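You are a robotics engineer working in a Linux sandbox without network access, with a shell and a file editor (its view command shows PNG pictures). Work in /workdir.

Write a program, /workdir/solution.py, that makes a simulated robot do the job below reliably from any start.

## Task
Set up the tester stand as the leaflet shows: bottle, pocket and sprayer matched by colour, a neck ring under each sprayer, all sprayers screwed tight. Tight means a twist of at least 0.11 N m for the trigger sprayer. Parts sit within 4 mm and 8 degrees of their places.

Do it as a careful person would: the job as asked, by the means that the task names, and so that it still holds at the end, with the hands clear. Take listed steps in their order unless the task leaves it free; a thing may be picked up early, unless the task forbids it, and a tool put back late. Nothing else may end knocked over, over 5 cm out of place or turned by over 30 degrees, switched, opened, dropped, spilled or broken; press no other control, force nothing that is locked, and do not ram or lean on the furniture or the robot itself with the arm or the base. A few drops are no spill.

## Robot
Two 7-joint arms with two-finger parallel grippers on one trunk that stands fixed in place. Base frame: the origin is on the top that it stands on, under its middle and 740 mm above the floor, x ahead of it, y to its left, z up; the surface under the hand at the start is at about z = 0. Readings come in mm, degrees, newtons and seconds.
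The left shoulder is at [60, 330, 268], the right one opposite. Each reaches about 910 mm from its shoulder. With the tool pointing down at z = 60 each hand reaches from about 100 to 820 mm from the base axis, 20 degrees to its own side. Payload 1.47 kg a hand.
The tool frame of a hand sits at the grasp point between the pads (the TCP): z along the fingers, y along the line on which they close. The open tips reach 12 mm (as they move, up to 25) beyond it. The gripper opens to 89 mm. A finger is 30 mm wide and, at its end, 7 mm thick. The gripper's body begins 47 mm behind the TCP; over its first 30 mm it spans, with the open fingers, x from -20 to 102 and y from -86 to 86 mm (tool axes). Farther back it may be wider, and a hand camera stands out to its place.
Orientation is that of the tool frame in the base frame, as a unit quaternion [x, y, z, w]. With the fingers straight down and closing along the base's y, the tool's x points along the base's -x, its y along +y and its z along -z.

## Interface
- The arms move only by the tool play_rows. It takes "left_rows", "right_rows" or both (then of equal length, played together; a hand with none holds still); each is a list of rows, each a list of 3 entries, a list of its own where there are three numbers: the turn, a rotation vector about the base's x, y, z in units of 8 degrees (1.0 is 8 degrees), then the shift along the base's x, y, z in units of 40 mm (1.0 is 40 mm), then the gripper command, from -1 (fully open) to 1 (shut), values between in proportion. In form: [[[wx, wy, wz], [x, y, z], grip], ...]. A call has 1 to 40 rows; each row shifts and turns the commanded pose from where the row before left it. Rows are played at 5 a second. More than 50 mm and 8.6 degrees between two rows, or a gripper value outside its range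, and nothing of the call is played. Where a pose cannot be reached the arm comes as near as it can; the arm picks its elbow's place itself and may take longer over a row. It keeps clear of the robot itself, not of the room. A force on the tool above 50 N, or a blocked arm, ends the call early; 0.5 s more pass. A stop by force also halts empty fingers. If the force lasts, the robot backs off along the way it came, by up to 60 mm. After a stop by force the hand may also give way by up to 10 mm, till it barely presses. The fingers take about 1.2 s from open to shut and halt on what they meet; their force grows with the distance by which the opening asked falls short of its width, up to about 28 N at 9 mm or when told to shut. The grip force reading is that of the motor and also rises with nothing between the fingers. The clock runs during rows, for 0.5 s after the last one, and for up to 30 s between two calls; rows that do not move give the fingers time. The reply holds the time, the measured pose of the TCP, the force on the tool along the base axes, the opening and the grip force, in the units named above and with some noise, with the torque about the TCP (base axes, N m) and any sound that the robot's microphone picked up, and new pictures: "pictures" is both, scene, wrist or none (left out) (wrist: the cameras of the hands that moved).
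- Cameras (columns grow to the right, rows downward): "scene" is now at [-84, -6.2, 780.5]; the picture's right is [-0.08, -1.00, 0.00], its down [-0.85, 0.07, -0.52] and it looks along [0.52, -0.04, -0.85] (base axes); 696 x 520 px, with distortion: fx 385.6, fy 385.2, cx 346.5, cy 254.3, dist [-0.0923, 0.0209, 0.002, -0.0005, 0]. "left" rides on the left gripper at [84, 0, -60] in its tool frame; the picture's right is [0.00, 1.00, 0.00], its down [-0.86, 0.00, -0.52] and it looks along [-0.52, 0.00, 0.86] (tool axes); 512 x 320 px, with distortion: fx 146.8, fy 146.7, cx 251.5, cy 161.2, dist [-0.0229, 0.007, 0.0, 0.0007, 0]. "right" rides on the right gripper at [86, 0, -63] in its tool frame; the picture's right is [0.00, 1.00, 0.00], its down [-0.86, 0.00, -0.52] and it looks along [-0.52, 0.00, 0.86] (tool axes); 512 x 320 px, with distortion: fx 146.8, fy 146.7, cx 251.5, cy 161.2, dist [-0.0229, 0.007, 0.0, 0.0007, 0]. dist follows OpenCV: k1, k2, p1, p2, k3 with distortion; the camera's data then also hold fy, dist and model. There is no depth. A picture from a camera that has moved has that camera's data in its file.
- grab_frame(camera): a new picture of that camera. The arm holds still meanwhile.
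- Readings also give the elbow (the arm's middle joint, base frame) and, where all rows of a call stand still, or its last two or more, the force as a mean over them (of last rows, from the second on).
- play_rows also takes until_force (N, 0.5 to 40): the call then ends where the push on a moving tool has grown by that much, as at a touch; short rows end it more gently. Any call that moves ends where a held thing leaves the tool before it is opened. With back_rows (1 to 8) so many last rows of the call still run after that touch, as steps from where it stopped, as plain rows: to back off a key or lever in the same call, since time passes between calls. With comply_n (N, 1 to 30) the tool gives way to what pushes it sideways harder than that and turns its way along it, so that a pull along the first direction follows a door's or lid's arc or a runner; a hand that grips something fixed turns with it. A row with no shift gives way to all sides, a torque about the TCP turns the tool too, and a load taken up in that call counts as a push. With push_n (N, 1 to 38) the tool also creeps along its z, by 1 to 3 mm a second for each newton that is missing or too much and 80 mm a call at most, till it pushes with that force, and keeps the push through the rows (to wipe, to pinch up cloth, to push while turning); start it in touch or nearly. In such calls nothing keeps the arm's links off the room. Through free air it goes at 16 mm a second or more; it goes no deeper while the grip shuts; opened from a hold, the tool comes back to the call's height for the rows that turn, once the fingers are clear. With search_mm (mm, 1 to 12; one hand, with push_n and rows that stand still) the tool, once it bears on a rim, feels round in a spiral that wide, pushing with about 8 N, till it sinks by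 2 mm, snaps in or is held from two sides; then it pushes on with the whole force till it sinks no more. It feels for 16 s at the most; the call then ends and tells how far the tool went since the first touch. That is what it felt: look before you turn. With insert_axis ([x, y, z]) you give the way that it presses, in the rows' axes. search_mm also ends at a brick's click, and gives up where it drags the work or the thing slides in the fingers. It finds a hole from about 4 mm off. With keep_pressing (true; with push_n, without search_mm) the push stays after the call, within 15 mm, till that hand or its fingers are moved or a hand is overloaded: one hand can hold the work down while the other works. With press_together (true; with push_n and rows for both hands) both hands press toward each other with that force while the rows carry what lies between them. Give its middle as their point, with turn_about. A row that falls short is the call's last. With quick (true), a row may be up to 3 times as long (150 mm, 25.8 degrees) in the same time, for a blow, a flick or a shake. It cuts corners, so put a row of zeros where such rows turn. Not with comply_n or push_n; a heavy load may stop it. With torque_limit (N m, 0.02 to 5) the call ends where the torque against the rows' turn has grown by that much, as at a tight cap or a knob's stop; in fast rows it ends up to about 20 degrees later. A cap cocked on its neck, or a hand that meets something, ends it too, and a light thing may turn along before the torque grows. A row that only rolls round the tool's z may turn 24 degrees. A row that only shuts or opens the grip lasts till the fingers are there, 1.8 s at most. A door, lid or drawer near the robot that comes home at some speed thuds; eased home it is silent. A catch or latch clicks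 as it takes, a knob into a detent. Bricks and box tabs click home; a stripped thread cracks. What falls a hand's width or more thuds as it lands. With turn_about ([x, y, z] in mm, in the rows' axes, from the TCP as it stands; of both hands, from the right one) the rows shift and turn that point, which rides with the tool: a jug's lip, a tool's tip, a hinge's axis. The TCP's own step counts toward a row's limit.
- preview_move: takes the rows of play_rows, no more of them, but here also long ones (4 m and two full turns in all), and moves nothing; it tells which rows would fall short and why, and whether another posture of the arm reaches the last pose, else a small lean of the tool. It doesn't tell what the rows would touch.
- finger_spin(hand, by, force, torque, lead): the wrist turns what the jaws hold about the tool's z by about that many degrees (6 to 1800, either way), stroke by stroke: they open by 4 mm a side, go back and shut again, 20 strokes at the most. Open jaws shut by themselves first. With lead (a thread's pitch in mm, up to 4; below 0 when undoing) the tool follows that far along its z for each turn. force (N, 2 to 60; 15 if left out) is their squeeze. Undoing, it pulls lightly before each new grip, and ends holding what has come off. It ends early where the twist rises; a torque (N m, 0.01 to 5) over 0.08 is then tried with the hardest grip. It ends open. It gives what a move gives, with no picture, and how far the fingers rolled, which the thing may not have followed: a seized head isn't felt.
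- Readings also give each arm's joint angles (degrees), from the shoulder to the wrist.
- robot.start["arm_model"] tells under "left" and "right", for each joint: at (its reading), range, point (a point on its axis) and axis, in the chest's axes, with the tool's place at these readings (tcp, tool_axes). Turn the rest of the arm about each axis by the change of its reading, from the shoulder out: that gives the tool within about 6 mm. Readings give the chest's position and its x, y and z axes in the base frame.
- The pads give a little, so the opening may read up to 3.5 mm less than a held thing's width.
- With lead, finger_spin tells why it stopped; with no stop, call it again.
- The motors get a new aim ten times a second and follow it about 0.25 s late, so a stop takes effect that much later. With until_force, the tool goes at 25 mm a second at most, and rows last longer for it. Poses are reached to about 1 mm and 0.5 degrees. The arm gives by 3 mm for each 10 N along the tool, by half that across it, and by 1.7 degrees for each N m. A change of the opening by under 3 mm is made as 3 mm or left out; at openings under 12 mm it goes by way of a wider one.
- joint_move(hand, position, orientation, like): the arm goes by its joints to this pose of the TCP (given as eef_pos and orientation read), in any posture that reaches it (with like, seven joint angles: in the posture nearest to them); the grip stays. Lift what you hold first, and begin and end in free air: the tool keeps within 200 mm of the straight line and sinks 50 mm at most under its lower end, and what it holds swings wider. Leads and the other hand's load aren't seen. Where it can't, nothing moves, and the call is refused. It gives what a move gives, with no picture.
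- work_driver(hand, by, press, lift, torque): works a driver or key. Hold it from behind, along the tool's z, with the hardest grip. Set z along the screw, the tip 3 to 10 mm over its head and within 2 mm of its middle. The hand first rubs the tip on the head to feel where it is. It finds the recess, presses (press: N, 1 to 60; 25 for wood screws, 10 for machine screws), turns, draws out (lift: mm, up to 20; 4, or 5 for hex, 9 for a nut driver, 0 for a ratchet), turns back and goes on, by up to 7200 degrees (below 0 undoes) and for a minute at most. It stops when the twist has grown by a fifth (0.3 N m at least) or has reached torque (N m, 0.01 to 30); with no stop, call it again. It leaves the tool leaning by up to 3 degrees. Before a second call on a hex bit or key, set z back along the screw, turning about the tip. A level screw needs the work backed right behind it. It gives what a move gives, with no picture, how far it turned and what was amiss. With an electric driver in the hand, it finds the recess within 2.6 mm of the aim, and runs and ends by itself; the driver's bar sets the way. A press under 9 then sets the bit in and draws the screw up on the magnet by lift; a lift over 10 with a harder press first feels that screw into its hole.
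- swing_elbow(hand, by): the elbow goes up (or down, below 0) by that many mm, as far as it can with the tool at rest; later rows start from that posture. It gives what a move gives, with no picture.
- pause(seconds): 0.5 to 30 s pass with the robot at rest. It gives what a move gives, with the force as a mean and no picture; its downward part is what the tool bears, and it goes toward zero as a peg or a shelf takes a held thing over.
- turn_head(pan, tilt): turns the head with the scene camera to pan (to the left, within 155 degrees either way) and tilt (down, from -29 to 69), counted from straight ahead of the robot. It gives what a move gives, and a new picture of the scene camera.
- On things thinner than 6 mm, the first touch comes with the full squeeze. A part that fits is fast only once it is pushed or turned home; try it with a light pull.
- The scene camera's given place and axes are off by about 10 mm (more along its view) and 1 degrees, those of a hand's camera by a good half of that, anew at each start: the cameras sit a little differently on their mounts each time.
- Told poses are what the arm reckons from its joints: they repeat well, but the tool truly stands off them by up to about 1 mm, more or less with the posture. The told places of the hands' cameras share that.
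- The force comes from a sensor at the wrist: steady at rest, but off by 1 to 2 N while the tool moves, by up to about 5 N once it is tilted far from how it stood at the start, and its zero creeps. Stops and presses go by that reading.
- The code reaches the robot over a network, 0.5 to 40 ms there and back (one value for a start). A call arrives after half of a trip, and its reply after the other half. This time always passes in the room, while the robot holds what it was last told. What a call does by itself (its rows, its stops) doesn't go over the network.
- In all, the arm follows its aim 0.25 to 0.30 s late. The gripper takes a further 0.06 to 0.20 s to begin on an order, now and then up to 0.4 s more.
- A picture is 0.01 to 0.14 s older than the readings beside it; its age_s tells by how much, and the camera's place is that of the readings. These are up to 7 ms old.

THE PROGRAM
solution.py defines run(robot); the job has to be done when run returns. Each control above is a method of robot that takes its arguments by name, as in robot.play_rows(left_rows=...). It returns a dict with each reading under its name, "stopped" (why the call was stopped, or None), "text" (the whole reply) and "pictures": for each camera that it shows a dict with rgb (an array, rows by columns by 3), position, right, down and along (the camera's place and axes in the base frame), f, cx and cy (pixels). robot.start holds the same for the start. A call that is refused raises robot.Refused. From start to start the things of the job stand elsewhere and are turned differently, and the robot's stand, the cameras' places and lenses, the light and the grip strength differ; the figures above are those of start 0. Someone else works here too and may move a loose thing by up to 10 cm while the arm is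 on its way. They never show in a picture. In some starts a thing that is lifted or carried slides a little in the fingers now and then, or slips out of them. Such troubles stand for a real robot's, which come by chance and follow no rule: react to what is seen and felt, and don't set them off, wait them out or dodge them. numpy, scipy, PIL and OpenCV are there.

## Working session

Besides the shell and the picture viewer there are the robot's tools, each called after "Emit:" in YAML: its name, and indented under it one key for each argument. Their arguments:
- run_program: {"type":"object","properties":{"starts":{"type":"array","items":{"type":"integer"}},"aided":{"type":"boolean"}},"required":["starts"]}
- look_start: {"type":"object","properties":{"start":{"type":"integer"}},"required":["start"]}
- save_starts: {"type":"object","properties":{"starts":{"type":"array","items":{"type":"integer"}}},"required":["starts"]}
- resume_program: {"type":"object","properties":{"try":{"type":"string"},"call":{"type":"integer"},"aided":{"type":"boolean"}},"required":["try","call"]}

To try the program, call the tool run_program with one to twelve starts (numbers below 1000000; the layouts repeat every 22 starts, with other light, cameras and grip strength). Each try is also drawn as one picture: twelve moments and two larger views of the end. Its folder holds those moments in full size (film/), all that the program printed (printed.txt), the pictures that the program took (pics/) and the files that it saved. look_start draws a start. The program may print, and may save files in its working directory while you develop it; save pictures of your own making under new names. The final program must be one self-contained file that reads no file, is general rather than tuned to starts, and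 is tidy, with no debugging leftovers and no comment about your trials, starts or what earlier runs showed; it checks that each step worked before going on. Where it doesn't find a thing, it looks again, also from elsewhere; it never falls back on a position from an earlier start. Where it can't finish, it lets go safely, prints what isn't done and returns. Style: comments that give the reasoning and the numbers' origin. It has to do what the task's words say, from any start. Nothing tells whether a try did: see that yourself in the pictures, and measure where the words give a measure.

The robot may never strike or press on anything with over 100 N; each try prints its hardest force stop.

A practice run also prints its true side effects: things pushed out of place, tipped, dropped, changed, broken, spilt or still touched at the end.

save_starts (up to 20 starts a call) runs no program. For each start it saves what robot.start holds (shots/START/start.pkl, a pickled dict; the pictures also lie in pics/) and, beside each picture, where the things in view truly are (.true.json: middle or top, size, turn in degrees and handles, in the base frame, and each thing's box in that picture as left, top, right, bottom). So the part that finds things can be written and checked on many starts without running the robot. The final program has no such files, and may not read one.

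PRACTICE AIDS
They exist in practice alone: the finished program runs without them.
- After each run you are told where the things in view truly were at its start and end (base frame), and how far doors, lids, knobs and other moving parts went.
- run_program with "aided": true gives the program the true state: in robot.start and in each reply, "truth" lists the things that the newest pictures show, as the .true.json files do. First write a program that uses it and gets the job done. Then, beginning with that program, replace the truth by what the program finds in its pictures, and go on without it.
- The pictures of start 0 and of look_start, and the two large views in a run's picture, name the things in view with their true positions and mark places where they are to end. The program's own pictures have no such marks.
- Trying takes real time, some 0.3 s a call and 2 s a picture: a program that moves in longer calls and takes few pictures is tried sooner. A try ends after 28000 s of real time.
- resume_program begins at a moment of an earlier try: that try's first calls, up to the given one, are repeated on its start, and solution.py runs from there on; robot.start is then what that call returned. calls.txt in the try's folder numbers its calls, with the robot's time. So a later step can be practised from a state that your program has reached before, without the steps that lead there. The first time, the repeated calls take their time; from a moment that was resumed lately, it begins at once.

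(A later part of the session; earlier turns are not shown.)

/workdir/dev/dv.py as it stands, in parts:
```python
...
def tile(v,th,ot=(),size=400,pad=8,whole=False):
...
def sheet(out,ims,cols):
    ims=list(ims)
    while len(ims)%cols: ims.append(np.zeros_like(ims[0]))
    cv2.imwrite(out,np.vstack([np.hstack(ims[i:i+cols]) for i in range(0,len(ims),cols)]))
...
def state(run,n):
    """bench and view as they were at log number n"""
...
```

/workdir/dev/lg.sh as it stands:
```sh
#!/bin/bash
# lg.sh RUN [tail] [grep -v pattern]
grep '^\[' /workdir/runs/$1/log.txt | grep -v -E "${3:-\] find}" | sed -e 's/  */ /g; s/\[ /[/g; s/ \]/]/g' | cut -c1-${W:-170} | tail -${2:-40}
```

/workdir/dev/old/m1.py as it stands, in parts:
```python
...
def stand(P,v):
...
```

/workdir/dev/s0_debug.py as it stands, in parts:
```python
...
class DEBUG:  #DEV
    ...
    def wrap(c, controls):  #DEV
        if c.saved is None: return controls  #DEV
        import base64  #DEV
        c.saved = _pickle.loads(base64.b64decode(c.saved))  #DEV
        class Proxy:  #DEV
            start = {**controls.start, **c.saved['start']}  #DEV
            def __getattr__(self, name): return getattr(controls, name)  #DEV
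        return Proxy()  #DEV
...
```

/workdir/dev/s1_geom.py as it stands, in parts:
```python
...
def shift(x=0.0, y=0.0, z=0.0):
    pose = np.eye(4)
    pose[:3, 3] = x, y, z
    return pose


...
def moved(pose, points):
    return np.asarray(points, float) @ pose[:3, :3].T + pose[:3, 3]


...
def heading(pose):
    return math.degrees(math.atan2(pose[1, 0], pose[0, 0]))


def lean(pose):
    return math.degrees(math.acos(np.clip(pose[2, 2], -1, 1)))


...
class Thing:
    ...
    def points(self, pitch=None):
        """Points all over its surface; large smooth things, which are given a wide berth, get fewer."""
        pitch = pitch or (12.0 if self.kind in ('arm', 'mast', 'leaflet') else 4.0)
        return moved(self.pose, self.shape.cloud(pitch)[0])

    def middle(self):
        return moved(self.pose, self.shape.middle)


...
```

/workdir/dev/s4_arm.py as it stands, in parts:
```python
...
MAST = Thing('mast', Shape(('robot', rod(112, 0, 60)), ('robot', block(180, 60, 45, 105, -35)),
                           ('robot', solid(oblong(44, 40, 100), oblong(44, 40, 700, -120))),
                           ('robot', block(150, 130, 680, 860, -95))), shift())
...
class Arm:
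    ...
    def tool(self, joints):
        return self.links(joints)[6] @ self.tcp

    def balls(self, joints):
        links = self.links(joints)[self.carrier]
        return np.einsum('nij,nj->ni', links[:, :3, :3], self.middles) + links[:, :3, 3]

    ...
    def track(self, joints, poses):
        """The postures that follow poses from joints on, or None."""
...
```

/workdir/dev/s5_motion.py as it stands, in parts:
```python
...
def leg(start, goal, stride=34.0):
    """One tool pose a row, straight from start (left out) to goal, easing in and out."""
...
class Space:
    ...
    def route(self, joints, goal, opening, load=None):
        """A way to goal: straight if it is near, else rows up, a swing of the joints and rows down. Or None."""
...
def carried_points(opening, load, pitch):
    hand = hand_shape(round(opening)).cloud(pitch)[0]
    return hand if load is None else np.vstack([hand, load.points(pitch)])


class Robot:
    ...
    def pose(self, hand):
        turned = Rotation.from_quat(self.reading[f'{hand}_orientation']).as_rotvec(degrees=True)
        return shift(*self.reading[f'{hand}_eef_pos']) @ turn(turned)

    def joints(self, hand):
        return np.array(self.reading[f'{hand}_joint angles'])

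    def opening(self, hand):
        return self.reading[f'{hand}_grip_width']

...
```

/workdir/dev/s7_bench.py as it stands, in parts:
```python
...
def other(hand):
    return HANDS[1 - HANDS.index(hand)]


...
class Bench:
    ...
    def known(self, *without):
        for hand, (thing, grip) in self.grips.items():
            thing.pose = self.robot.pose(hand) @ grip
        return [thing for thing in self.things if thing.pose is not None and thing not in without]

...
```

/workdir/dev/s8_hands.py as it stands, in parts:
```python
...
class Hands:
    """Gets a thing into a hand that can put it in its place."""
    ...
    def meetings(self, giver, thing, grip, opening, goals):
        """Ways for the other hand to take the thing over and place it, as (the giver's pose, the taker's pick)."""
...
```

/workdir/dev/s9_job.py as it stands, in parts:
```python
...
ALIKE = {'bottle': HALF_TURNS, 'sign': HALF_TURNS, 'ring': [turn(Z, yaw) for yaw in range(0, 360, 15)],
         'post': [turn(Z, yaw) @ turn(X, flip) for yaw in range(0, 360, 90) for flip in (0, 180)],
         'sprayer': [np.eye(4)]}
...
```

Emit:
run_program:
  starts: [1,2,4,6]
  aided: true

```text
start 1: the program ran to its end; ended at 1378 s after 708 calls; force stops 0; side effects: none; picture: runs/017_start1/film.png
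truly, at the start (base frame, mm): spray bottle middle [309.0, 147.0, 80.0], turned 60.0 degrees; neck ring middle [338.0, -225.0, 9.0], turned -7.0 degrees; spray bottle middle [357.0, 445.0, 80.0], turned 164.0 degrees; neck ring middle [331.0, -306.0, 9.0], turned -151.0 degrees; spray bottle middle [420.0, 136.0, 80.0], turned -134.0 degrees; neck ring middle [269.0, -378.0, 9.0], turned 62.0 degrees; spray bottle middle [329.0, 294.0, 80.0], turned -141.0 degrees; neck ring middle [299.0, -489.0, 9.0], turned 43.0 degrees; square post middle [220.0, 15.0, 8.0], turned -86.0 degrees; tester sign middle [85.0, 181.0, 45.0], turned 49.0 degrees; trigger sprayer middle [354.0, -371.0, 18.0], turned -61.0 degrees; trigger sprayer middle [442.0, -209.0, 21.0], turned 148.0 degrees; trigger sprayer middle [410.0, -527.0, 18.0], turned 169.0 degrees; trigger sprayer middle [506.0, -315.0, 18.0], turned -58.0 degrees; leaflet middle [677.0, 350.0, 133.0], turned -92.0 degrees
truly, at the end (base frame, mm): spray bottle middle [458.0, 8.0, 118.0], turned 87.0 degrees; neck ring middle [457.0, 6.0, 173.0], turned 8.0 degrees; spray bottle middle [458.0, -109.0, 118.0], turned 87.0 degrees; neck ring middle [457.0, -108.0, 173.0], turned 172.0 degrees; spray bottle middle [342.0, 8.0, 88.0], turned -93.0 degrees; neck ring middle [342.0, 9.0, 143.0], turned 118.0 degrees; spray bottle middle [342.0, -108.0, 88.0], turned 88.0 degrees; neck ring middle [342.0, -107.0, 143.0], turned 99.0 degrees; square post middle [400.0, -50.0, 133.0], turned 0.0 degrees; tester sign middle [400.0, -50.0, 283.0], turned 90.0 degrees; trigger sprayer middle [450.0, 8.0, 158.0], turned -95.0 degrees; trigger sprayer middle [450.0, -107.0, 158.0], turned -98.0 degrees; trigger sprayer middle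 [334.0, 8.0, 128.0], turned -90.0 degrees; trigger sprayer middle [334.0, -108.0, 128.0], turned -89.0 degrees

start 2: the program ran to its end; ended at 1295 s after 695 calls; force stops 0; side effects: none; picture: runs/017_start2/film.png
truly, at the start (base frame, mm): spray bottle middle [339.0, 250.0, 80.0], turned -114.0 degrees; neck ring middle [303.0, -175.0, 9.0], turned 32.0 degrees; spray bottle middle [360.0, 452.0, 80.0], turned -162.0 degrees; neck ring middle [233.0, -251.0, 9.0], turned 99.0 degrees; spray bottle middle [513.0, 249.0, 80.0], turned -63.0 degrees; neck ring middle [196.0, -361.0, 9.0], turned -167.0 degrees; spray bottle middle [238.0, 328.0, 80.0], turned -32.0 degrees; neck ring middle [321.0, -372.0, 9.0], turned 54.0 degrees; square post middle [240.0, 25.0, 8.0], turned -91.0 degrees; tester sign middle [143.0, 102.0, 45.0], turned -102.0 degrees; trigger sprayer middle [323.0, -293.0, 18.0], turned 5.0 degrees; trigger sprayer middle [411.0, -120.0, 18.0], turned 168.0 degrees; trigger sprayer middle [427.0, -433.0, 15.0], turned -120.0 degrees; trigger sprayer middle [422.0, -220.0, 96.0], turned -90.0 degrees
truly, at the end (base frame, mm): spray bottle middle [458.0, 108.0, 118.0], turned -93.0 degrees; neck ring middle [459.0, 108.0, 173.0], turned 47.0 degrees; spray bottle middle [458.0, -8.0, 118.0], turned 88.0 degrees; neck ring middle [457.0, -8.0, 173.0], turned 115.0 degrees; spray bottle middle [342.0, 108.0, 88.0], turned -93.0 degrees; neck ring middle [343.0, -8.0, 143.0], turned 40.0 degrees; spray bottle middle [342.0, -8.0, 88.0], turned -93.0 degrees; neck ring middle [342.0, 108.0, 143.0], turned 131.0 degrees; square post middle [400.0, 50.0, 133.0], turned 90.0 degrees; tester sign middle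 [401.0, 50.0, 283.0], turned -90.0 degrees; trigger sprayer middle [450.0, 108.0, 158.0], turned -92.0 degrees; trigger sprayer middle [450.0, -8.0, 158.0], turned -90.0 degrees; trigger sprayer middle [334.0, 108.0, 128.0], turned -92.0 degrees; trigger sprayer middle [334.0, -7.0, 128.0], turned -96.0 degrees

start 4: the program ran to its end; ended at 1138 s after 582 calls; force stops 0; side effects: ts post is still touched; picture: runs/017_start4/film.png
truly, at the start (base frame, mm): spray bottle middle [312.0, 524.0, 80.0], turned -54.0 degrees; neck ring middle [181.0, 90.0, 9.0], turned 80.0 degrees; spray bottle middle [365.0, 616.0, 80.0], turned -142.0 degrees; neck ring middle [292.0, -30.0, 9.0], turned -48.0 degrees; spray bottle middle [402.0, 441.0, 80.0], turned -54.0 degrees; neck ring middle [133.0, -52.0, 9.0], turned 107.0 degrees; spray bottle middle [252.0, 656.0, 80.0], turned 143.0 degrees; neck ring middle [329.0, -309.0, 9.0], turned -174.0 degrees; square post middle [255.0, 269.0, 8.0], turned -115.0 degrees; tester sign middle [155.0, 552.0, 45.0], turned -115.0 degrees; trigger sprayer middle [422.0, -80.0, 96.0], turned -90.0 degrees; trigger sprayer middle [422.0, 40.0, 96.0], turned -90.0 degrees; trigger sprayer middle [443.0, -289.0, 18.0], turned 162.0 degrees; trigger sprayer middle [422.0, -20.0, 96.0], turned -90.0 degrees; leaflet middle [634.0, 677.0, 133.0], turned -98.0 degrees
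truly, at the end (base frame, mm): spray bottle middle [458.0, 308.0, 118.0], turned -93.0 degrees; neck ring middle [457.0, 308.0, 173.0], turned 141.0 degrees; spray bottle middle [458.0, 192.0, 118.0], turned 87.0 degrees; neck ring middle [458.0, 192.0, 173.0], turned -39.0 degrees; spray bottle middle [342.0, 308.0, 88.0], turned -93.0 degrees; neck ring middle [342.0, 308.0, 143.0], turned 5.0 degrees; spray bottle middle [342.0, 192.0, 88.0], turned 87.0 degrees; neck ring middle [341.0, 191.0, 143.0], turned -123.0 degrees; square post middle [256.0, 268.0, 257.0], turned -32.0 degrees; tester sign middle [155.0, 552.0, 45.0], turned -115.0 degrees; trigger sprayer middle [450.0, 308.0, 158.0], turned -91.0 degrees; trigger sprayer middle [450.0, 192.0, 158.0], turned -90.0 degrees; trigger sprayer middle [334.0, 308.0, 128.0], turned -92.0 degrees; trigger sprayer middle [334.0, 193.0, 128.0], turned -93.0 degrees
Not done: the post in its socket and what follows: joint_move was refused: it found no way there; nothing moved

start 6: the program ran to its end; ended at 917 s after 566 calls; force stops 0; side effects: ts sprayer red is still touched; picture: runs/017_start6/film.png
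truly, at the start (base frame, mm): spray bottle middle [276.0, 282.0, 80.0], turned -28.0 degrees; neck ring middle [232.0, -106.0, 9.0], turned 157.0 degrees; neck ring middle [269.0, -183.0, 9.0], turned 73.0 degrees; spray bottle middle [375.0, 336.0, 80.0], turned -65.0 degrees; neck ring middle [192.0, -252.0, 9.0], turned -70.0 degrees; spray bottle middle [369.0, 446.0, 80.0], turned -104.0 degrees; neck ring middle [178.0, -363.0, 9.0], turned -145.0 degrees; square post middle [167.0, 114.0, 8.0], turned -118.0 degrees; tester sign middle [183.0, 430.0, 45.0], turned 42.0 degrees; trigger sprayer middle [372.0, -230.0, 96.0], turned -90.0 degrees; trigger sprayer middle [372.0, -110.0, 96.0], turned -90.0 degrees; trigger sprayer middle [304.0, -357.0, 18.0], turned -42.0 degrees; trigger sprayer middle [372.0, -170.0, 96.0], turned -90.0 degrees; leaflet middle [537.0, 550.0, 133.0], turned -94.0 degrees
truly, at the end (base frame, mm): spray bottle middle [409.0, 158.0, 118.0], turned 89.0 degrees; neck ring middle [408.0, 158.0, 173.0], turned -150.0 degrees; spray bottle middle [408.0, 42.0, 118.0], turned 89.0 degrees; neck ring middle [408.0, 41.0, 173.0], turned 7.0 degrees; spray bottle middle [292.0, 158.0, 88.0], turned -89.0 degrees; neck ring middle [292.0, 159.0, 143.0], turned -41.0 degrees; spray bottle middle [292.0, 42.0, 88.0], turned -93.0 degrees; neck ring middle [292.0, 42.0, 143.0], turned -72.0 degrees; square post middle [167.0, 114.0, 8.0], turned -118.0 degrees; trigger sprayer middle [372.0, -230.0, 96.0], turned -90.0 degrees; trigger sprayer middle [372.0, -110.0, 96.0], turned -90.0 degrees; trigger sprayer middle [280.0, -345.0, 188.0], turned -28.0 degrees; trigger sprayer middle [284.0, 42.0, 128.0], turned -93.0 degrees
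Not done: the red sprayer on its bottle and what follows: the left hand did not arrive: it fell short
```

```bash
cd /workdir/dev; for s in 1 2; do echo == $s; W=190 ./lg.sh 017_start$s 400 '\] +(find|w |see|stroke|held|gripped|way out|line up|pick|tighten|lowered)' | cut -c1-150; done
```

```text
== 1
[15 201s] stand [399.2 -49.8 -0.] -0.06 [4.8 9.3 -11.8 -0.3 0.2 3.9] [0.3 -2.4 -2.3 3.1 2.8 0.8] [0.7 0.4 7.1 -4.5 -3.7 1.9]
[18 240s] placed white bottle [1.04 0.02 0.13] [-0.09 0.17 0.95] 0.78 off [-0.8 0.3 -0.1] t 160.60
[21 274s] placed red bottle [-0.13 -0.5 -0.] [0.02 -0.03 0.22] 0.76 off [-1.8 -0.2 -0.3] t 193.30
[24 307s] placed green bottle [0.1 0.57 0.] [0.16 -0.2 0.34] 0.72 off [-0.7 0.8 -0.2] t 225.90
[27 338s] placed blue bottle [-0.82 -0.56 0.03] [0.12 -0.04 -0.23] 0.72 off [-1.5 0.6 -0.2] t 257.50
[30 378s] placed ring [-0.78 0.06 0.03] [0.05 -0.05 -0.07] 0.78 off [-1.3 0.6 0.1] t 301.20
[33 417s] placed ring [-0.44 0.38 0.02] [0.02 -0.05 -0.03] 0.80 off [-0.3 1. 0.] t 337.40
[37 455s] placed ring [0.18 0.61 -0.01] [0.04 -0.03 -0.05] 0.80 off [-0.7 0.4 -0.] t 375.20
[40 491s] placed ring [-0.21 1.22 -0.03] [-0.01 -0.05 0.08] 0.79 off [-0.8 0.6 0.1] t 414.30
[41 518s] hand over white sprayer [248.2 -35.6 209.5] [27.7 -24.9 0.9 155.3 61.1 65.5 -84.2]
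[43 572s] engaged [-0.3 0. 155.4] -5.45 0.89 -0.01
[44 720s] placed white sprayer [-0.11 0.12 0.02] [0.02 -0.01 0.37] 0.78 off [-0.8 0.5 -0.4] t 589.10
[45 740s] hand over red sprayer [247.3 -180.3 207.9] [9.2 -29.3 0.1 150.7 29.3 85.1 96.5]
[47 802s] pressed [0.5 -0.8 5.9] [-0.3 0.7 8.] [0.11 -0.01 -0.01] side [3. 9.3 0.]
[47 821s] pressed [-0.2 0.65 1.31] [-0.4 0.2 3.3] [0.08 0.04 0.02] side [-5.4 20.2 0.]
[47 836s] engaged [1.6 1.5 156.7] -5.10 -179.85 -0.02
[48 941s] placed red sprayer [-2.42 -1.04 -0.02] [0.16 -0.46 0.91] 0.77 off [-2. 0.3 0.7] t 793.00
[49 977s] set down green sprayer [147.9 -27. 18.3]
[50 1021s] hand over green sprayer [257.1 56.1 195.1] [61.6 -19.6 3.6 154.5 -99. 20.2 -101.5]
[52 1078s] engaged [-0.9 -0.7 156.] -5.08 0.28 -0.01
[53 1193s] placed green sprayer [-0.63 -0.59 -0.03] [0.05 -0.23 0.53] 0.77 off [-2.3 -0. -0.1] t 1022.60
[54 1223s] hand over blue sprayer [243.4 -151.5 201.2] [0.8 -31.9 1.2 160. 47. 83.5 -95.1]
[56 1280s] pressed [0.4 -0.6 4.9] [-0.1 1.4 7.4] [0.13 -0.08 0.01] side [11.1 6.7 0.]
[56 1291s] engaged [0.8 -0.5 155.7] -5.23 179.71 -0.01
[57 1401s] placed blue sprayer [-0.64 0.28 -0.01] [-0.04 -0.26 0.55] 0.78 off [-1.6 0.4 -0.2] t 1220.60
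[58 1417s] hand over post [242.7 48.6 200.1] [25.8 -26.1 0.9 157.7 60.7 66.2 -86.1]
[59 1430s] TROUBLE the post in its socket - the post is not to be seen in the left hand t 1250.70
[60 1433s] hand over post [242.7 48.6 200.1] [25.9 -26.1 0.9 157.7 60.7 66.1 -86.1]
[61 1445s] TROUBLE the post in its socket - the post is not to be seen in the left hand t 1264.30
[62 1448s] hand over post [242.7 48.6 200.1] [25.8 -26. 0.8 157.5 60.7 66.2 -86.1]
[63 1457s] TROUBLE the post in its socket - the post is not to be seen in the left hand t 1277.70
[64 1461s] hand over post [242.7 48.6 200.1] [25.9 -26.1 0.9 157.6 60.7 66.1 -86.1]
[67 1506s] placed post [0.51 0.5 -0.03] [-0.03 0.12 0.02] 0.58 off [-0.2 0.7 -0.] t 1327.80
[70 1540s] placed sign [0.14 -0.5 -0.01] [0. 0.06 -0.18] 0.86 off [0.2 0.3 -0.5] t 1372.50
== 2
[15 199s] stand [399.8 50.2 -0.] -0.04 [-3.6 12.6 0.7 4.4 -3.8 -1.] [2.5 0.5 1.6 -1.5 4.2 0.4] [5.8 1.2 0.9 0.3 -4.6 3.3]
[18 235s] placed white bottle [0.4 0.89 0.1] [-0.08 0.02 -0.97] 0.66 off [0.2 0.1 -0.1] t 159.70
[21 268s] placed red bottle [-0.72 0.65 0.04] [-0.11 -0.17 -0.29] 0.80 off [0.2 0.9 -0.2] t 190.80
[24 301s] placed green bottle [-0.4 1.1 0.05] [-0.17 -0.05 0.41] 0.68 off [0.4 1.2 -0.2] t 223.30
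[27 338s] placed blue bottle [-1.28 -0.19 0.04] [-0.02 -0.12 0.03] 0.66 off [-1.4 0.9 -0.2] t 256.60
[30 380s] placed ring [0.36 -1.2 0.05] [0.05 -0.02 0.07] 0.76 off [-0.2 -0.2 0.1] t 301.30
[33 416s] placed ring [-0.54 -1.26 0.06] [0.03 -0.06 -0.05] 0.78 off [-0.2 0.1 0.1] t 338.50
[36 452s] placed ring [0.71 -0.9 0.03] [0.05 -0.01 0.04] 0.80 off [-0.3 0.1 0.1] t 373.60
[39 492s] placed ring [0.46 -0.92 0.04] [0.02 -0.05 -0.03] 0.76 off [0.7 0.3 0.1] t 411.50
[42 540s] pressed [0.5 1. 4.7] [-0.6 -0.1 7.8] [-0.07 0.12 -0.01] side [-7.3 -8.6 0.]
[42 560s] pressed [1.4 0.9 4.7] [-1.3 -0.8 10.2] [-0.18 0.07 -0.01] side [3.4 -13.9 0.]
[42 571s] engaged [-0.8 -0.3 155.7] -5.12 -1.01 0.01
[43 707s] placed white sprayer [0.32 -0.68 0.03] [0.08 0.1 -0.15] 0.79 off [-0.6 -0.2 -0.2] t 592.80
[44 724s] hand over red sprayer [243.6 -41.8 201.7] [28.1 -25.3 0.2 156.6 60.4 65.1 95.2]
[46 786s] pressed [0.49 -0.71 0.78] [0.21 0.17 1.97] [-0.01 0.03 0.] side [-19.4 -10. 0.]
[46 798s] engaged [-0.3 0.7 156.4] -5.04 179.67 0.03
[47 909s] placed red sprayer [-1.14 -0.23 -0.] [0.03 -0.09 0.79] 0.78 off [-2.4 1.7 0.5] t 770.60
[48 943s] hand over green sprayer [260. 33.8 218.2] [59.1 -25.9 -2.3 154.2 40. 27.4 114.7]
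[50 1002s] pressed [0.6 -0.2 6.7] [-0.3 0.1 6.9] [-0.05 0.05 -0.01] side [-4.6 -7.2 0.]
[50 1023s] pressed [1.5 -1.1 6.8] [-0.2 0.5 7.] [0.09 -0.05 0.01] side [7.5 9.9 0.]
[50 1035s] engaged [1.4 -1.1 157.4] -5.27 0.37 0.02
[51 1144s] placed green sprayer [-2.43 0.14 -0.04] [-0.05 -0.47 0.59] 0.80 off [-1.9 -0. 1.4] t 978.30
[52 1174s] hand over blue sprayer [239.5 -49.6 194.5] [26.6 -26.1 0.5 158.6 61. 65.4 -86.7]
[54 1227s] engaged [0.2 0.4 156.6] -4.93 179.99 0.04
[55 1351s] placed blue sprayer [0.56 -0.32 -0.03] [0.06 0.01 0.55] 0.81 off [-0.8 0.5 0.6] t 1166.30
[56 1373s] hand over post [260. -53. 214.1] [59.2 -19.2 -0.6 146.5 23.7 33. -49.1]
[59 1421s] placed post [0.19 -0.05 -0.01] [-0.02 0.09 -0.14] 0.67 off [0. 0.1 -0.] t 1232.30
[61 1457s] pressed [0.1 -0.6 20.5] [-0.1 -0.1 8.9] [0.15 0.01 0.01] side [-0.1 13.8 -0.]
[62 1469s] placed sign [0.16 0.42 0.01] [0.02 -0.18 0.13] 0.89 off [-0.6 0.6 -0.5] t 1288.60
```

```bash
cd /workdir/dev; for s in 4 6; do echo == $s; W=190 ./lg.sh 017_start$s 22 '\] +(find|w |stroke|tighten)'; done; grep -h TROUBLE ../runs/017_start[46]/log.txt | cut -c1-150
```

```text
== 4
[51 1099s] held blue sprayer [-0.29 0.03 -0.04] [0.03 -0.07 -0.04] 0.64 1 off [-0.7 -0.5 -0.3] off [-1. -0.5 -0.3]
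[51 1099s] line up blue bottle [-0.04 -0.16 0.] 0.76 miss 1.11 off [-1.3 0.5 -0.2]
[51 1108s] lowered [0.6 -0.6 -4.2] [-0.3 -0.2 -0.1]
[51 1117s] lowered [-0.62 0.2 0.19] [0. -0.2 0.6]
[51 1117s] engaged [-0.7 -0.4 155.7] -5.23 -179.75 -0.04
[52 1235s] placed blue sprayer [0.5 -0.06 0.01] [0.03 0.1 -0.27] 0.82 off [-0.6 -0.5 -0.2] t 1085.50
[52 1240s] pick post right [254.5 258.7 31.3] tilt 45 38 3.00
[53 1252s] see post [-0.36 1.88 -0.] 0.59 off [1.6 0.4 -0.]
[53 1257s] gripped post 16.00 [-0.2 0.3 0.4] [0.09 0.43 -0.16]
[53 1260s] way out [(0, [0.0, 0.0]), (20, [-40.0, 0.0]), (20, [-35.0, -20.0])]
[53 1264s] hand over post [253.2 47.3 218.2] [40.8 -17.4 -0.7 157.1 98.8 56.9 -105.4]
[53 1268s] TROUBLE the post in its socket - joint_move was refused: it found no way there; nothing moved t 1119.20
[54 1273s] hand over post [253.2 47.3 218.2] [40.8 -17.4 -0.7 157.1 98.8 56.9 -105.4]
[54 1274s] TROUBLE the post in its socket - joint_move was refused: it found no way there; nothing moved t 1121.90
[55 1277s] hand over post [253.2 47.3 218.2] [40.8 -17.4 -0.7 157.1 98.8 56.9 -105.4]
[55 1278s] TROUBLE the post in its socket - joint_move was refused: it found no way there; nothing moved t 1125.70
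[56 1283s] hand over post [253.2 47.3 218.2] [40.8 -17.4 -0.7 157.1 98.8 56.9 -105.4]
[56 1284s] TROUBLE the post in its socket - joint_move was refused: it found no way there; nothing moved t 1129.40
[57 1288s] hand over post [253.2 47.3 218.2] [40.8 -17.4 -0.7 157.1 98.8 56.9 -105.4]
[57 1288s] TROUBLE the post in its socket - joint_move was refused: it found no way there; nothing moved t 1133.30
[58 1293s] hand over post [253.2 47.3 218.2] [40.8 -17.4 -0.7 157.1 98.8 56.9 -105.4]
[58 1293s] TROUBLE the post in its socket - joint_move was refused: it found no way there; nothing moved t 1137.00
== 6
[45 848s] lowered [-0.23 -0.16 0.42] [-0.3 0. 0.5]
[45 848s] engaged [-1.1 -0.9 155.9] -5.23 -179.92 0.02
[46 970s] placed white sprayer [0.98 0.1 -0.01] [-0.01 0.17 0.72] 0.70 off [-0.9 -0.1 -0.1] t 833.10
[46 976s] pick red sprayer right [295.9 -362.6 29.] tilt 4 26.20 0.80
[47 982s] see red sprayer [-0.07 1.19 0.31] 0.83 off [-0.8 0.6 -1.2]
[47 988s] gripped red sprayer 4.00 [-0.5 0.2 0.] [-0.13 -0.54 0.41]
[47 989s] way out [(0, [0.0, 0.0]), (20, [-20.0, -35.0]), (20, [0.0, -40.0])]
[47 993s] hand over red sprayer [247.4 -144.1 208.2] [2.2 -31.6 1.3 158.8 47.8 83.3 -93.5]
[47 994s] TROUBLE the red sprayer on its bottle - the right hand did not arrive: stopped in row 6 (right hand): the held thing left the tool; the commanded pose is now the measured one t 856
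[48 997s] dropped [295.6 -361.6 195.9] [([372.0, -230.0, 96.0], 0), ([372.0, -110.0, 96.0], 0), ([282.0, -344.0, 18.0], 94), ([284.0, 42.0, 128.0], 0)]
[51 1014s] pick red sprayer left [219.6 -316.9 35.4] tilt 26 26.20 3.58
[52 1030s] see red sprayer [0.83 -0.43 0.02] 0.78 off [-0.4 -0.6 0.9]
[52 1036s] gripped red sprayer 4.00 [-0.1 0.4 -1.4] [-0.75 0.19 0.14]
[52 1038s] way out [(0, [0.0, 0.0]), (20, [0.0, -40.0]), (20, [20.0, -35.0])]
[52 1043s] hand over red sprayer [257.8 -48.5 188.4] [64.1 -19.9 0.6 155.6 -103.5 20.8 82.]
[52 1046s] TROUBLE the red sprayer on its bottle - the left hand did not arrive: it fell short t 905.80
[53 1049s] hand over red sprayer [257.8 -48.5 188.4] [64.1 -19.9 0.6 155.6 -103.5 20.8 82.]
[53 1050s] TROUBLE the red sprayer on its bottle - the left hand did not arrive: it fell short t 909.80
[54 1053s] hand over red sprayer [257.8 -48.5 188.4] [64.1 -19.9 0.6 155.6 -103.5 20.8 82.]
[54 1054s] TROUBLE the red sprayer on its bottle - the left hand did not arrive: it fell short t 913.50
[55 1058s] hand over red sprayer [257.8 -48.5 188.4] [64.1 -19.9 0.6 155.6 -103.5 20.8 82.]
[55 1059s] TROUBLE the red sprayer on its bottle - the left hand did not arrive: it fell short t 917.20
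[ 53 1268s] TROUBLE the post in its socket - joint_move was refused: it found no way there; nothing moved t 1119.20
[ 54 1274s] TROUBLE the post in its socket - joint_move was refused: it found no way there; nothing moved t 1121.90
[ 55 1278s] TROUBLE the post in its socket - joint_move was refused: it found no way there; nothing moved t 1125.70
[ 56 1284s] TROUBLE the post in its socket - joint_move was refused: it found no way there; nothing moved t 1129.40
[ 57 1288s] TROUBLE the post in its socket - joint_move was refused: it found no way there; nothing moved t 1133.30
[ 58 1293s] TROUBLE the post in its socket - joint_move was refused: it found no way there; nothing moved t 1137.00
[ 17  432s] TROUBLE the white bottle in its pocket - the white bottle does not go in t 330.80
[ 47  994s] TROUBLE the red sprayer on its bottle - the right hand did not arrive: stopped in row 6 (right hand): the held thing left the tool; the co
[ 52 1046s] TROUBLE the red sprayer on its bottle - the left hand did not arrive: it fell short t 905.80
[ 53 1050s] TROUBLE the red sprayer on its bottle - the left hand did not arrive: it fell short t 909.80
[ 54 1054s] TROUBLE the red sprayer on its bottle - the left hand did not arrive: it fell short t 913.50
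[ 55 1059s] TROUBLE the red sprayer on its bottle - the left hand did not arrive: it fell short t 917.20
```

```bash
cd /workdir/dev; echo; grep -E '^\[ *(16|17|18|19) ' ../runs/017_start6/log.txt | grep -v -E '\]  +w ' | sed -e 's/  */ /g; s/\[ /[/g; s/ \]/]/g' | cut -c1-150 | head -40; for s in 1 2; do grep -E 'tighten|engaged' ../runs/017_start$s/log.txt | awk '{ if ($0 ~ /engaged/) printf "\nE"; else printf " %.0f/%.2f/%.0f", $(NF-2), $(NF-1), $NF }'; done
```

```text
[16 205s] see white bottle [0.28 -0.55 0.] 0.71 off [-0.2 0.5 -0.2]
[16 211s] gripped white bottle 23.70 [0.1 0. 0.] [-0.12 0.21 -0.61]
[17 223s] held white bottle [2.35 -0.39 -0.75] [0.08 1.15 0.06] 0.61 1 off [0.1 0. -0.1] off [0.6 0.7 0.6]
[17 223s] line up stand [0.57 0.41 -0.26] 0.76 miss 3.25 
[17 232s] lowered [0.2 -1.1 30.5] [0.5 -0.5 0.2]
[17 238s] pressed [0.9 -0.7 30.2] [0.2 2.3 9.] [-0. 0.03 0.] side [-6.4 -38.6 -0.]
[17 248s] lowered [0. -0.6 29.1] [0.5 -0.2 0.4]
[17 254s] pressed [0.8 -0.9 28.8] [-0.4 1.9 9.5] [0.1 0.06 0.2] side [0.5 -19.1 -0.]
[17 265s] lowered [0.5 0.1 28.8] [0.1 -0.6 0.5]
[17 271s] pressed [0.8 -1.1 28.8] [-0.9 1.1 9.] [0.15 0.09 0.21] side [3.9 0. -0.]
[17 283s] lowered [0.6 0.1 30.] [0.3 -0.3 0.1]
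[17 288s] pressed [1.4 -0.5 29.7] [1. 1.8 9.] [0.05 0.12 -0.02] side [-29.9 -23.3 -0.]
[17 299s] lowered [0.3 -0.5 30.] [-0.3 -0.2 -0.8]
[17 305s] pressed [0. -0.3 28.1] [-0.1 0.3 5.9] [-0.01 -0.05 0.19] side [11.2 -8.7 -0.]
[17 316s] lowered [1.6 0. 29.] [1.1 -0.4 0.3]
[17 322s] pressed [2. -0.2 28.7] [1.6 1.1 8.6] [0.03 0.05 -0.02] side [-34.2 -13.2 -0.]
[17 332s] lowered [0.2 -0.1 27.9] [0.4 -0.4 0.2]
[17 339s] pressed [1.1 -0.6 27.6] [-1.6 1. 9.3] [0.12 0.26 0.2] side [-2.33 -2.15 -0.]
[17 350s] lowered [0.3 -0.4 29.7] [-0.4 -0.6 -0.3]
[17 356s] pressed [0.7 -0.8 29.6] [-2.2 -0.1 10.4] [0.28 0.33 0.03] side [0.2 28.4 -0.]
[17 366s] lowered [-0.3 -0.2 27.6] [0. 0.3 0.1]
[17 372s] pressed [1. -0.4 27.1] [-1. 1.8 9.] [0.05 0.28 0.27] side [-13.5 -22.8 -0.]
[17 384s] lowered [-0.5 -0.4 27.5] [-0.3 -0.2 0.2]
[17 390s] pressed [0.5 -0.3 26.7] [-0.8 1. 8.8] [0.07 0.27 0.24] side [-16.1 -6.6 -0.]
[17 403s] lowered [-0.3 0.8 27.1] [-0.3 -0.2 -0.6]
[17 411s] pressed [1.1 0.3 26.2] [-1. 1.2 9.2] [0.03 0.43 0.18] side [-29.7 -14.9 -0.]
[17 422s] lowered [-0.1 -0.1 26.1] [-0.3 -0.6 0.2]
[17 430s] pressed [1.1 -0.6 25.5] [-0.8 1.4 9.5] [-0.04 0.38 0.22] side [-27.1 -25.5 -0.]
[17 432s] TROUBLE the white bottle in its pocket - the white bottle does not go in t 330.80
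[19 445s] held white bottle [-9.4 -0.4 -0.] [0.1 -3.6 0.1] 0.47 17 off [3.3 2.5 -1.1] off [-0.6 0.6 -1.1]
[19 445s] line up stand [0.53 0.77 -0.28] 0.74 miss 10.45 

E 1053/0.02/22 1061/0.06/14 1064/0.09/11 1066/0.11/8 1070/0.14/5 1073/0.14/2 1075/0.18/-1
E 1053/0.01/21 1061/0.06/14 1064/0.09/11 1067/0.11/8 1070/0.13/5 1073/0.14/2 1076/0.18/-1
E 1053/0.03/22 1061/0.06/14 1063/0.08/11 1067/0.13/8 1069/0.12/5 1073/0.17/2 1076/0.17/-1 1078/0.17/-3 1082/0.17/-7 1084/0.72/-9
E 1053/0.02/22 1061/0.05/14 1069/0.12/6 1072/0.12/3 1075/0.16/0 1078/0.17/-3 1081/0.19/-6
E 1053/0.01/22 1061/0.05/14 1069/0.11/6 1072/0.14/3 1075/0.16/-0 1078/0.17/-3 1081/0.18/-6
E 1053/0.01/22 1061/0.05/14 1069/0.10/6 1072/0.15/3 1075/0.17/0 1077/0.19/-3
E 1053/0.03/22 1061/0.08/14 1064/0.11/11 1067/0.13/8 1070/0.16/5 1073/0.17/2 1076/0.19/-1
E 1053/0.02/22 1061/0.05/14 1069/0.12/6 1072/0.14/3 1075/0.17/0 1078/0.18/-3
```

```bash
cd /workdir/dev; export OMP_NUM_THREADS=1; python - <<'E'
from dv import *
ims=[]
for n in (16,17,19,20):
    r,b,v=state('017_start6',n); b.known(); th=b.bottles['white']
    T=min((t for t in DEBUG.truth if 'bottle' in t['name']),key=lambda t:np.linalg.norm(t['centre']-th.middle()))
    print(n,th.middle(),'%.1f lean %.1f'%(wrap(heading(th.pose),180),lean(th.pose)),T['centre'],wrap(T['yaw']+90,180),T['tilt'],'tool tilt %.0f'%(180-lean(r.pose('left'))))
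    ims.append(tile(v,[th],b.known(th),380,30))
sheet('/tmp/a.png',ims,4)
# yaw error of all bottles at pick and place
for run in sorted(glob.glob('../runs/01[47]*')):
    run=run.split('/')[-1]; out=[]
    for f in sorted(glob.glob(f'../runs/{run}/snap*place*'))[:4]:
        n=int(f.split('snap')[1][:3])+1; r,b,v=state(run,n); b.known(); th=next(iter(b.grips.values()))[0]
        if th.kind!='bottle': continue
        T=min((t for t in DEBUG.truth if 'bottle' in t['name']),key=lambda t:np.linalg.norm(t['centre']-th.middle()))
        out.append('%s %.1f/%d'%(th.colour[0],wrap(heading(th.pose)-T['yaw']-90,180),T['tilt']))
    print(run,out)
E
```

```text
16 [368.5 447.   79.8] -11.8 lean 0.0 [369.0, 446.0, 80.0] -14.0 0 tool tilt 0
17 [291.1  43.  133.9] -0.2 lean 0.0 [291.0, 43.0, 134.0] -6.0 0 tool tilt 0
19 [291.3  42.5 132.9] -0.3 lean 0.1 [288.0, 40.0, 134.0] -6.0 5 tool tilt 1
20 [291.3  42.1 133.3] 0.0 lean 0.5 [291.0, 42.0, 134.0] -5.0 1 tool tilt 3
014_start0 ['w 2.0/0', 'r -0.1/0', 'g 0.2/1', 'b 0.7/0']
014_start4 ['w 0.6/0', 'r 0.0/0', 'g 1.1/0', 'b 0.6/0']
014_start6 ['w 7.5/0', 'r -0.2/0']
014_start9 ['w 0.9/0', 'r -0.4/0', 'g -0.9/0', 'b -6.4/0']
017_start1 ['w -0.5/0', 'r -0.1/0', 'g -0.0/0', 'b -1.1/0']
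017_start2 ['w -0.0/0', 'r 0.9/0', 'g 1.3/1', 'b -0.9/0']
017_start4 ['w 1.0/0', 'r 0.1/1', 'g 0.1/0', 'b -0.3/1']
017_start6 ['w 5.8/0', 'w 5.7/5', 'w 5.0/1', 'r -0.5/0']
```

View /tmp/a.png

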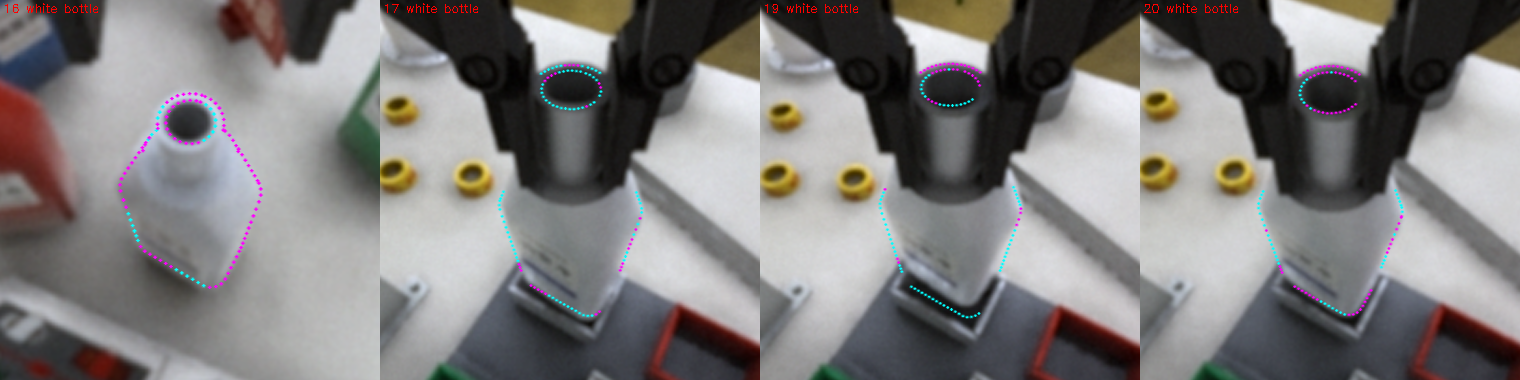

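```bash
cd /workdir/dev; export OMP_NUM_THREADS=1; tail -22 ../runs/017_start4/calls.txt | cut -c1-200 | head -10; tail -16 ../runs/017_start6/calls.txt | cut -c1-200| head -6; python - <<'E'
from dv import *
for run,n,h in (('017_start4',54,'right'),('017_start6',53,'left')):
    r,b,v=state(run,n); b.known(); H=Hands(b); th,grip=b.grips[h]
    print(run,r.joints(h),r.pose(h)[:3,3],'other',r.joints(other(h)))
    goals=[b.stand.pose@shift(z=133)@a for a in ALIKE['post']] if th.kind=='post' else [b.stand.pose@shift(-58,58,164)]
    for give,pick in H.meetings(h,th,grip,r.opening(h),goals):
        way=b.route(h,give)
        if way: break
    arm=r.arms[h]; print(' rise',way.rise[:3,3],way.swings)
    T=arm.track(r.joints(h),leg(r.pose(h),way.rise@r.pose(h))); P=list(T)
    for q in way.swings: P+=list(np.linspace(P[-1],q,9))[1:]
    o=r.arms[other(h)]; ob=o.balls(r.joints(o.hand))
    for q in P:
        bl=arm.balls(q); hand=moved(arm.tool(q),carried_points(16,None,10.))
        D=cdist(bl,ob)-arm.radii[:,None]-o.radii; Dh=cdist(hand,ob)-o.radii; Dm=cdist(bl[9:],MAST.points())-arm.radii[9:,None]
        print('  ',q,arm.tool(q)[:3,3],'arm-arm %.0f'%D.min(),np.unravel_index(D.argmin(),D.shape)[0],'hand-arm %.0f'%Dh.min(),'mast %.0f %d'%(Dm.min(),Dm.min(1).argmin()+9),MAST.points()[Dm.min(0).argmin()],'own %.0f'%(cdist(hand,bl[:9])-arm.radii[:9]).min())
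E
```

```text
555 1093.8 s joint_move
556 1095.8 s joint_move
557 1098.3 s joint_move
558 1100.1 s joint_move
559 1103.7 s play_rows
560 1103.8 s grab_frame
561 1105.7 s play_rows
562 1108.7 s play_rows
563 1110.5 s play_rows
564 1115.0 s play_rows
551 892.6 s play_rows
552 894.0 s play_rows
553 897.0 s play_rows
554 898.7 s play_rows
555 902.8 s play_rows
556 905.8 s play_rows
017_start4 [  29.8   30.4   63.9   90.6  125.6  -37.  -141.9] [254.5 260.2 279.4] other [-80.4 -11.9   0.1  96.9   0.3  95.1  -0.1]
 rise [-0.  0.  0.] [array([  35.2,    1.8,   31.9,  122.9,  108.7,    9.4, -117. ]), array([ 40.5, -26.8,   0. , 155.3,  91.7,  55.8, -92. ])]
   [  29.8   30.4   63.9   90.6  125.6  -37.  -141.9] [254.5 260.2 279.3] arm-arm 61 22 hand-arm 51 mast 161 21 [-48.6  20.  452.9] own 375
   [  29.8   30.4   63.9   90.6  125.6  -37.  -141.9] [254.5 260.2 279.3] arm-arm 61 22 hand-arm 51 mast 161 21 [-48.6  20.  452.9] own 375
   [  29.8   30.4   63.9   90.6  125.6  -37.  -141.9] [254.5 260.2 279.3] arm-arm 61 22 hand-arm 51 mast 161 21 [-48.6  20.  452.9] own 375
   [  29.8   30.4   63.9   90.6  125.6  -37.  -141.9] [254.5 260.2 279.3] arm-arm 61 22 hand-arm 51 mast 161 21 [-48.6  20.  452.9] own 375
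   [  30.5   26.8   59.9   94.6  123.5  -31.2 -138.8] [264.5 261.8 276.5] arm-arm 70 22 hand-arm 58 mast 154 21 [-46.2  20.  441.2] own 377
   [  31.1   23.3   55.9   98.7  121.4  -25.4 -135.7] [274.7 260.8 274.8] arm-arm 83 22 hand-arm 66 mast 149 21 [-43.9  20.  429.4] own 379
   [  31.8   19.7   51.9  102.7  119.3  -19.6 -132.5] [284.6 257.3 273.8] arm-arm 99 22 hand-arm 76 mast 147 21 [-43.9  20.  429.4] own 381
   [  32.5   16.1   47.9  106.8  117.1  -13.8 -129.4] [294.1 251.1 273.5] arm-arm 113 24 hand-arm 86 mast 147 21 [-41.5  20.  417.6] own 380
   [  33.1   12.5   43.9  110.8  115.    -8.  -126.3] [302.7 242.3 273.6] arm-arm 129 24 hand-arm 99 mast 150 21 [-39.2  20.  405.9] own 379
   [  33.8    9.    39.9  114.9  112.9   -2.2 -123.2] [310.2 231.1 274. ] arm-arm 148 24 hand-arm 112 mast 152 17 [-20.  -65.  691.2] own 376
   [  34.5    5.4   35.9  118.9  110.8    3.6 -120.1] [316.2 217.5 274.5] arm-arm 169 24 hand-arm 126 mast 152 17 [-20.  -65.  691.2] own 372
   [  35.2    1.8   31.9  122.9  108.7    9.4 -117. ] [320.4 201.9 275.1] arm-arm 191 24 hand-arm 140 mast 154 17 [-20.  -65.  691.2] own 363
   [  35.8   -1.8   28.   127.   106.6   15.2 -113.8] [322.5 184.5 275.6] arm-arm 214 24 hand-arm 155 mast 157 17 [-20.  -65.  691.2] own 352
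   [  36.5   -5.3   24.   131.   104.4   21.  -110.7] [322.  165.6 276.1] arm-arm 234 28 hand-arm 167 mast 163 17 [-20.  -65.  691.2] own 339
   [  37.2   -8.9   20.   135.1  102.3   26.8 -107.6] [318.7 145.8 276.4] arm-arm 254 28 hand-arm 177 mast 170 17 [-20.  -65.  691.2] own 325
   [  37.8  -12.5   16.   139.1  100.2   32.6 -104.5] [312.3 125.5 276.6] arm-arm 272 28 hand-arm 186 mast 179 17 [-20.  -65.  691.2] own 309
   [  38.5  -16.1   12.   143.1   98.1   38.4 -101.4] [302.7 105.1 276.8] arm-arm 290 28 hand-arm 195 mast 189 17 [-20.  -65.  691.2] own 291
   [ 39.2 -19.6   8.  147.2  96.   44.2 -98.3] [289.6  85.1 277.1] arm-arm 307 28 hand-arm 203 mast 202 17 [-20.  -65.  691.2] own 272
   [ 39.8 -23.2   4.  151.2  93.9  50.  -95.1] [273.1  65.7 277.8] arm-arm 322 28 hand-arm 211 mast 216 17 [-20.  -65.  691.2] own 252
   [ 40.5 -26.8   0.  155.3  91.7  55.8 -92. ] [253.2  47.3 279.2] arm-arm 335 28 hand-arm 219 mast 231 17 [-20.  -65.  691.2] own 231
017_start6 [68.4 29.6  2.4 87.1 26.2 51.3 30. ] [ 219.7 -317.1  200.8] other [-79.5 -12.   -0.4  97.    0.1  95.    0.2]
 rise [-0.   0.  19.3] [array([ 66.3,   1.7,   1.1, 120.8, -32.7,  36.9,  49.7]), array([ 64.1, -25.3,   0. , 156.2, -91. ,  20. ,  68.2])]
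   [68.4 29.6  2.4 87.1 26.2 51.3 30. ] [ 219.9 -317.1  201.5] arm-arm 54 28 hand-arm 18 mast 112 15 [-53.3  20.  476.5] own 496
   [68.5 29.4  2.3 86.7 26.  51.9 30.3] [ 219.7 -317.1  205.6] arm-arm 54 28 hand-arm 18 mast 112 15 [-53.3  20.  476.5] own 497
   [68.5 28.9  2.2 85.9 25.6 53.1 30.9] [ 219.7 -317.   215.3] arm-arm 55 28 hand-arm 16 mast 113 15 [-53.3  20.  476.5] own 497
   [68.5 28.7  2.1 85.4 25.5 53.8 31.2] [ 219.7 -317.1  220.1] arm-arm 56 28 hand-arm 16 mast 114 15 [-53.3  20.  476.5] own 498
   [68.2 25.3  2.  89.8 18.2 51.6 33.5] [ 238.1 -295.7  219.3] arm-arm 65 28 hand-arm 28 mast 121 15 [-55.6  20.  488.2] own 487
   [67.9 22.   1.9 94.3 10.9 49.5 35.8] [ 255.5 -274.8  220.5] arm-arm 73 28 hand-arm 42 mast 129 15 [-58.  20. 500.] own 476
   [67.7 18.6  1.7 98.7  3.7 47.4 38.1] [ 271.5 -254.4  223.4] arm-arm 82 28 hand-arm 57 mast 138 15 [-58.  20. 500.] own 465
   [ 67.4  15.2   1.6 103.1  -3.6  45.3  40.5] [ 285.5 -234.8  227.6] arm-arm 92 28 hand-arm 73 mast 144 17 [-20.   65.  691.2] own 453
   [ 67.1  11.8   1.5 107.6 -10.9  43.2  42.8] [ 297.5 -216.1  232.6] arm-arm 100 28 hand-arm 88 mast 142 17 [-20.   65.  691.2] own 440
   [ 66.8   8.4   1.3 112.  -18.2  41.1  45.1] [ 306.9 -198.4  238. ] arm-arm 107 26 hand-arm 103 mast 142 17 [-20.   65.  691.2] own 427
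   [ 66.6   5.1   1.2 116.4 -25.4  39.   47.4] [ 313.8 -181.7  243.3] arm-arm 112 26 hand-arm 115 mast 144 17 [-20.   65.  691.2] own 414
   [ 66.3   1.7   1.1 120.8 -32.7  36.9  49.7] [ 317.9 -165.8  248. ] arm-arm 120 26 hand-arm 127 mast 149 17 [-20.   65.  691.2] own 400
   [ 66.   -1.7   0.9 125.3 -40.   34.7  52. ] [ 319.2 -150.7  251.7] arm-arm 131 26 hand-arm 135 mast 150 23 [-39.2  20.  405.9] own 386
   [ 65.8  -5.1   0.8 129.7 -47.3  32.6  54.3] [ 317.6 -136.3  253.8] arm-arm 144 26 hand-arm 142 mast 148 23 [-39.2  20.  405.9] own 369
   [ 65.5  -8.4   0.7 134.1 -54.6  30.5  56.6] [ 313.4 -122.2  254.1] arm-arm 157 28 hand-arm 151 mast 148 23 [-39.2  20.  405.9] own 349
   [ 65.2 -11.8   0.5 138.5 -61.9  28.4  58.9] [ 306.6 -108.2  252.4] arm-arm 169 28 hand-arm 161 mast 141 26 [-36.8 -20.  394.1] own 328
   [ 64.9 -15.2   0.4 143.  -69.1  26.3  61.2] [297.3 -94.1 248.2] arm-arm 182 28 hand-arm 162 mast 126 26 [-34.5   0.  382.4] own 306
   [ 64.7 -18.6   0.3 147.4 -76.4  24.2  63.6] [285.9 -79.6 241.6] arm-arm 198 28 hand-arm 160 mast 111 26 [-32.1  20.  370.6] own 283
   [ 64.4 -21.9   0.1 151.8 -83.7  22.1  65.9] [272.6 -64.4 232.4] arm-arm 215 28 hand-arm 160 mast 99 26 [-29.8  20.  358.8] own 259
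   [ 64.1 -25.3   0.  156.2 -91.   20.   68.2] [257.8 -48.2 220.6] arm-arm 234 28 hand-arm 164 mast 93 26 [-27.4  20.  347.1] own 233
```

```bash
cd /workdir/dev; export OMP_NUM_THREADS=1; grep -h -E 'held (post|.* sprayer|sign)' ../runs/017_start[1246]/log.txt | sed -e 's/  */ /g; s/\[ /[/g; s/ \]/]/g' | awk '/post|sign/' | cut -c1-150; python - <<'E'
from dv import *
ims=[]
for run,n in (('017_start1',59),('017_start1',65),('017_start1',66),('017_start2',57)):
    r,b,v=state(run,n); b.known(); th=b.post
    ims.append(tile(v,[th],b.known(th),700,30,True))
sheet('/tmp/a.png',ims,2)
E
```

```text
[59 1430s] held post [-0.01 0.09 -0.05] [-0.25 -0.08 -0.26] 0.28 17 off [-0.6 0.2 -0.3] off [-0.6 0.3 -0.3]
[61 1445s] held post [-0.01 0.1 -0.06] [-0.29 -0.09 -0.3] 0.28 17 off [-0.2 0.1 -0.5] off [-0.3 0.1 -0.4]
[63 1457s] held post [-0.01 0.05 -0.03] [-0.15 -0.05 -0.2] 0.28 17 off [-0.1 0.3 -0.8] off [-0.1 0.3 -0.8]
[65 1472s] held post [-0.01 0.11 -0.07] [-0.3 -0.07 -0.21] 0.37 17 off [-0.2 0.4 -0.] off [-0.2 0.5 0.1]
[66 1496s] held post [-0.22 -0.37 -0.55] [0.12 0.09 -0.04] 0.60 1 off [0.1 -0.3 -0.6] off [-0.1 0. -0.1]
[69 1531s] held sign [-0.5 0.04 0.2] [-0.03 -0.41 0.07] 0.78 1 off [-0.5 -1. -0.5] off [-0.5 -0.7 -0.5]
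[57 1382s] held post [-0.03 0.16 -0.11] [-0.42 -0.18 -0.38] 0.60 1 off [0.1 0.8 -1.2] off [-0.1 0.9 -1.1]
[58 1409s] held post [0.16 -0.78 -0.93] [0.35 0.35 -0.06] 0.70 1 off [1.1 -0.3 -1.1] off [0.4 -0.2 -0.2]
[61 1445s] held sign [-0.27 0.21 0.32] [-0.02 -0.1 -0.] 0.87 1 off [-0.3 0.5 0.4] off [-0.5 0.8 0.2]
```

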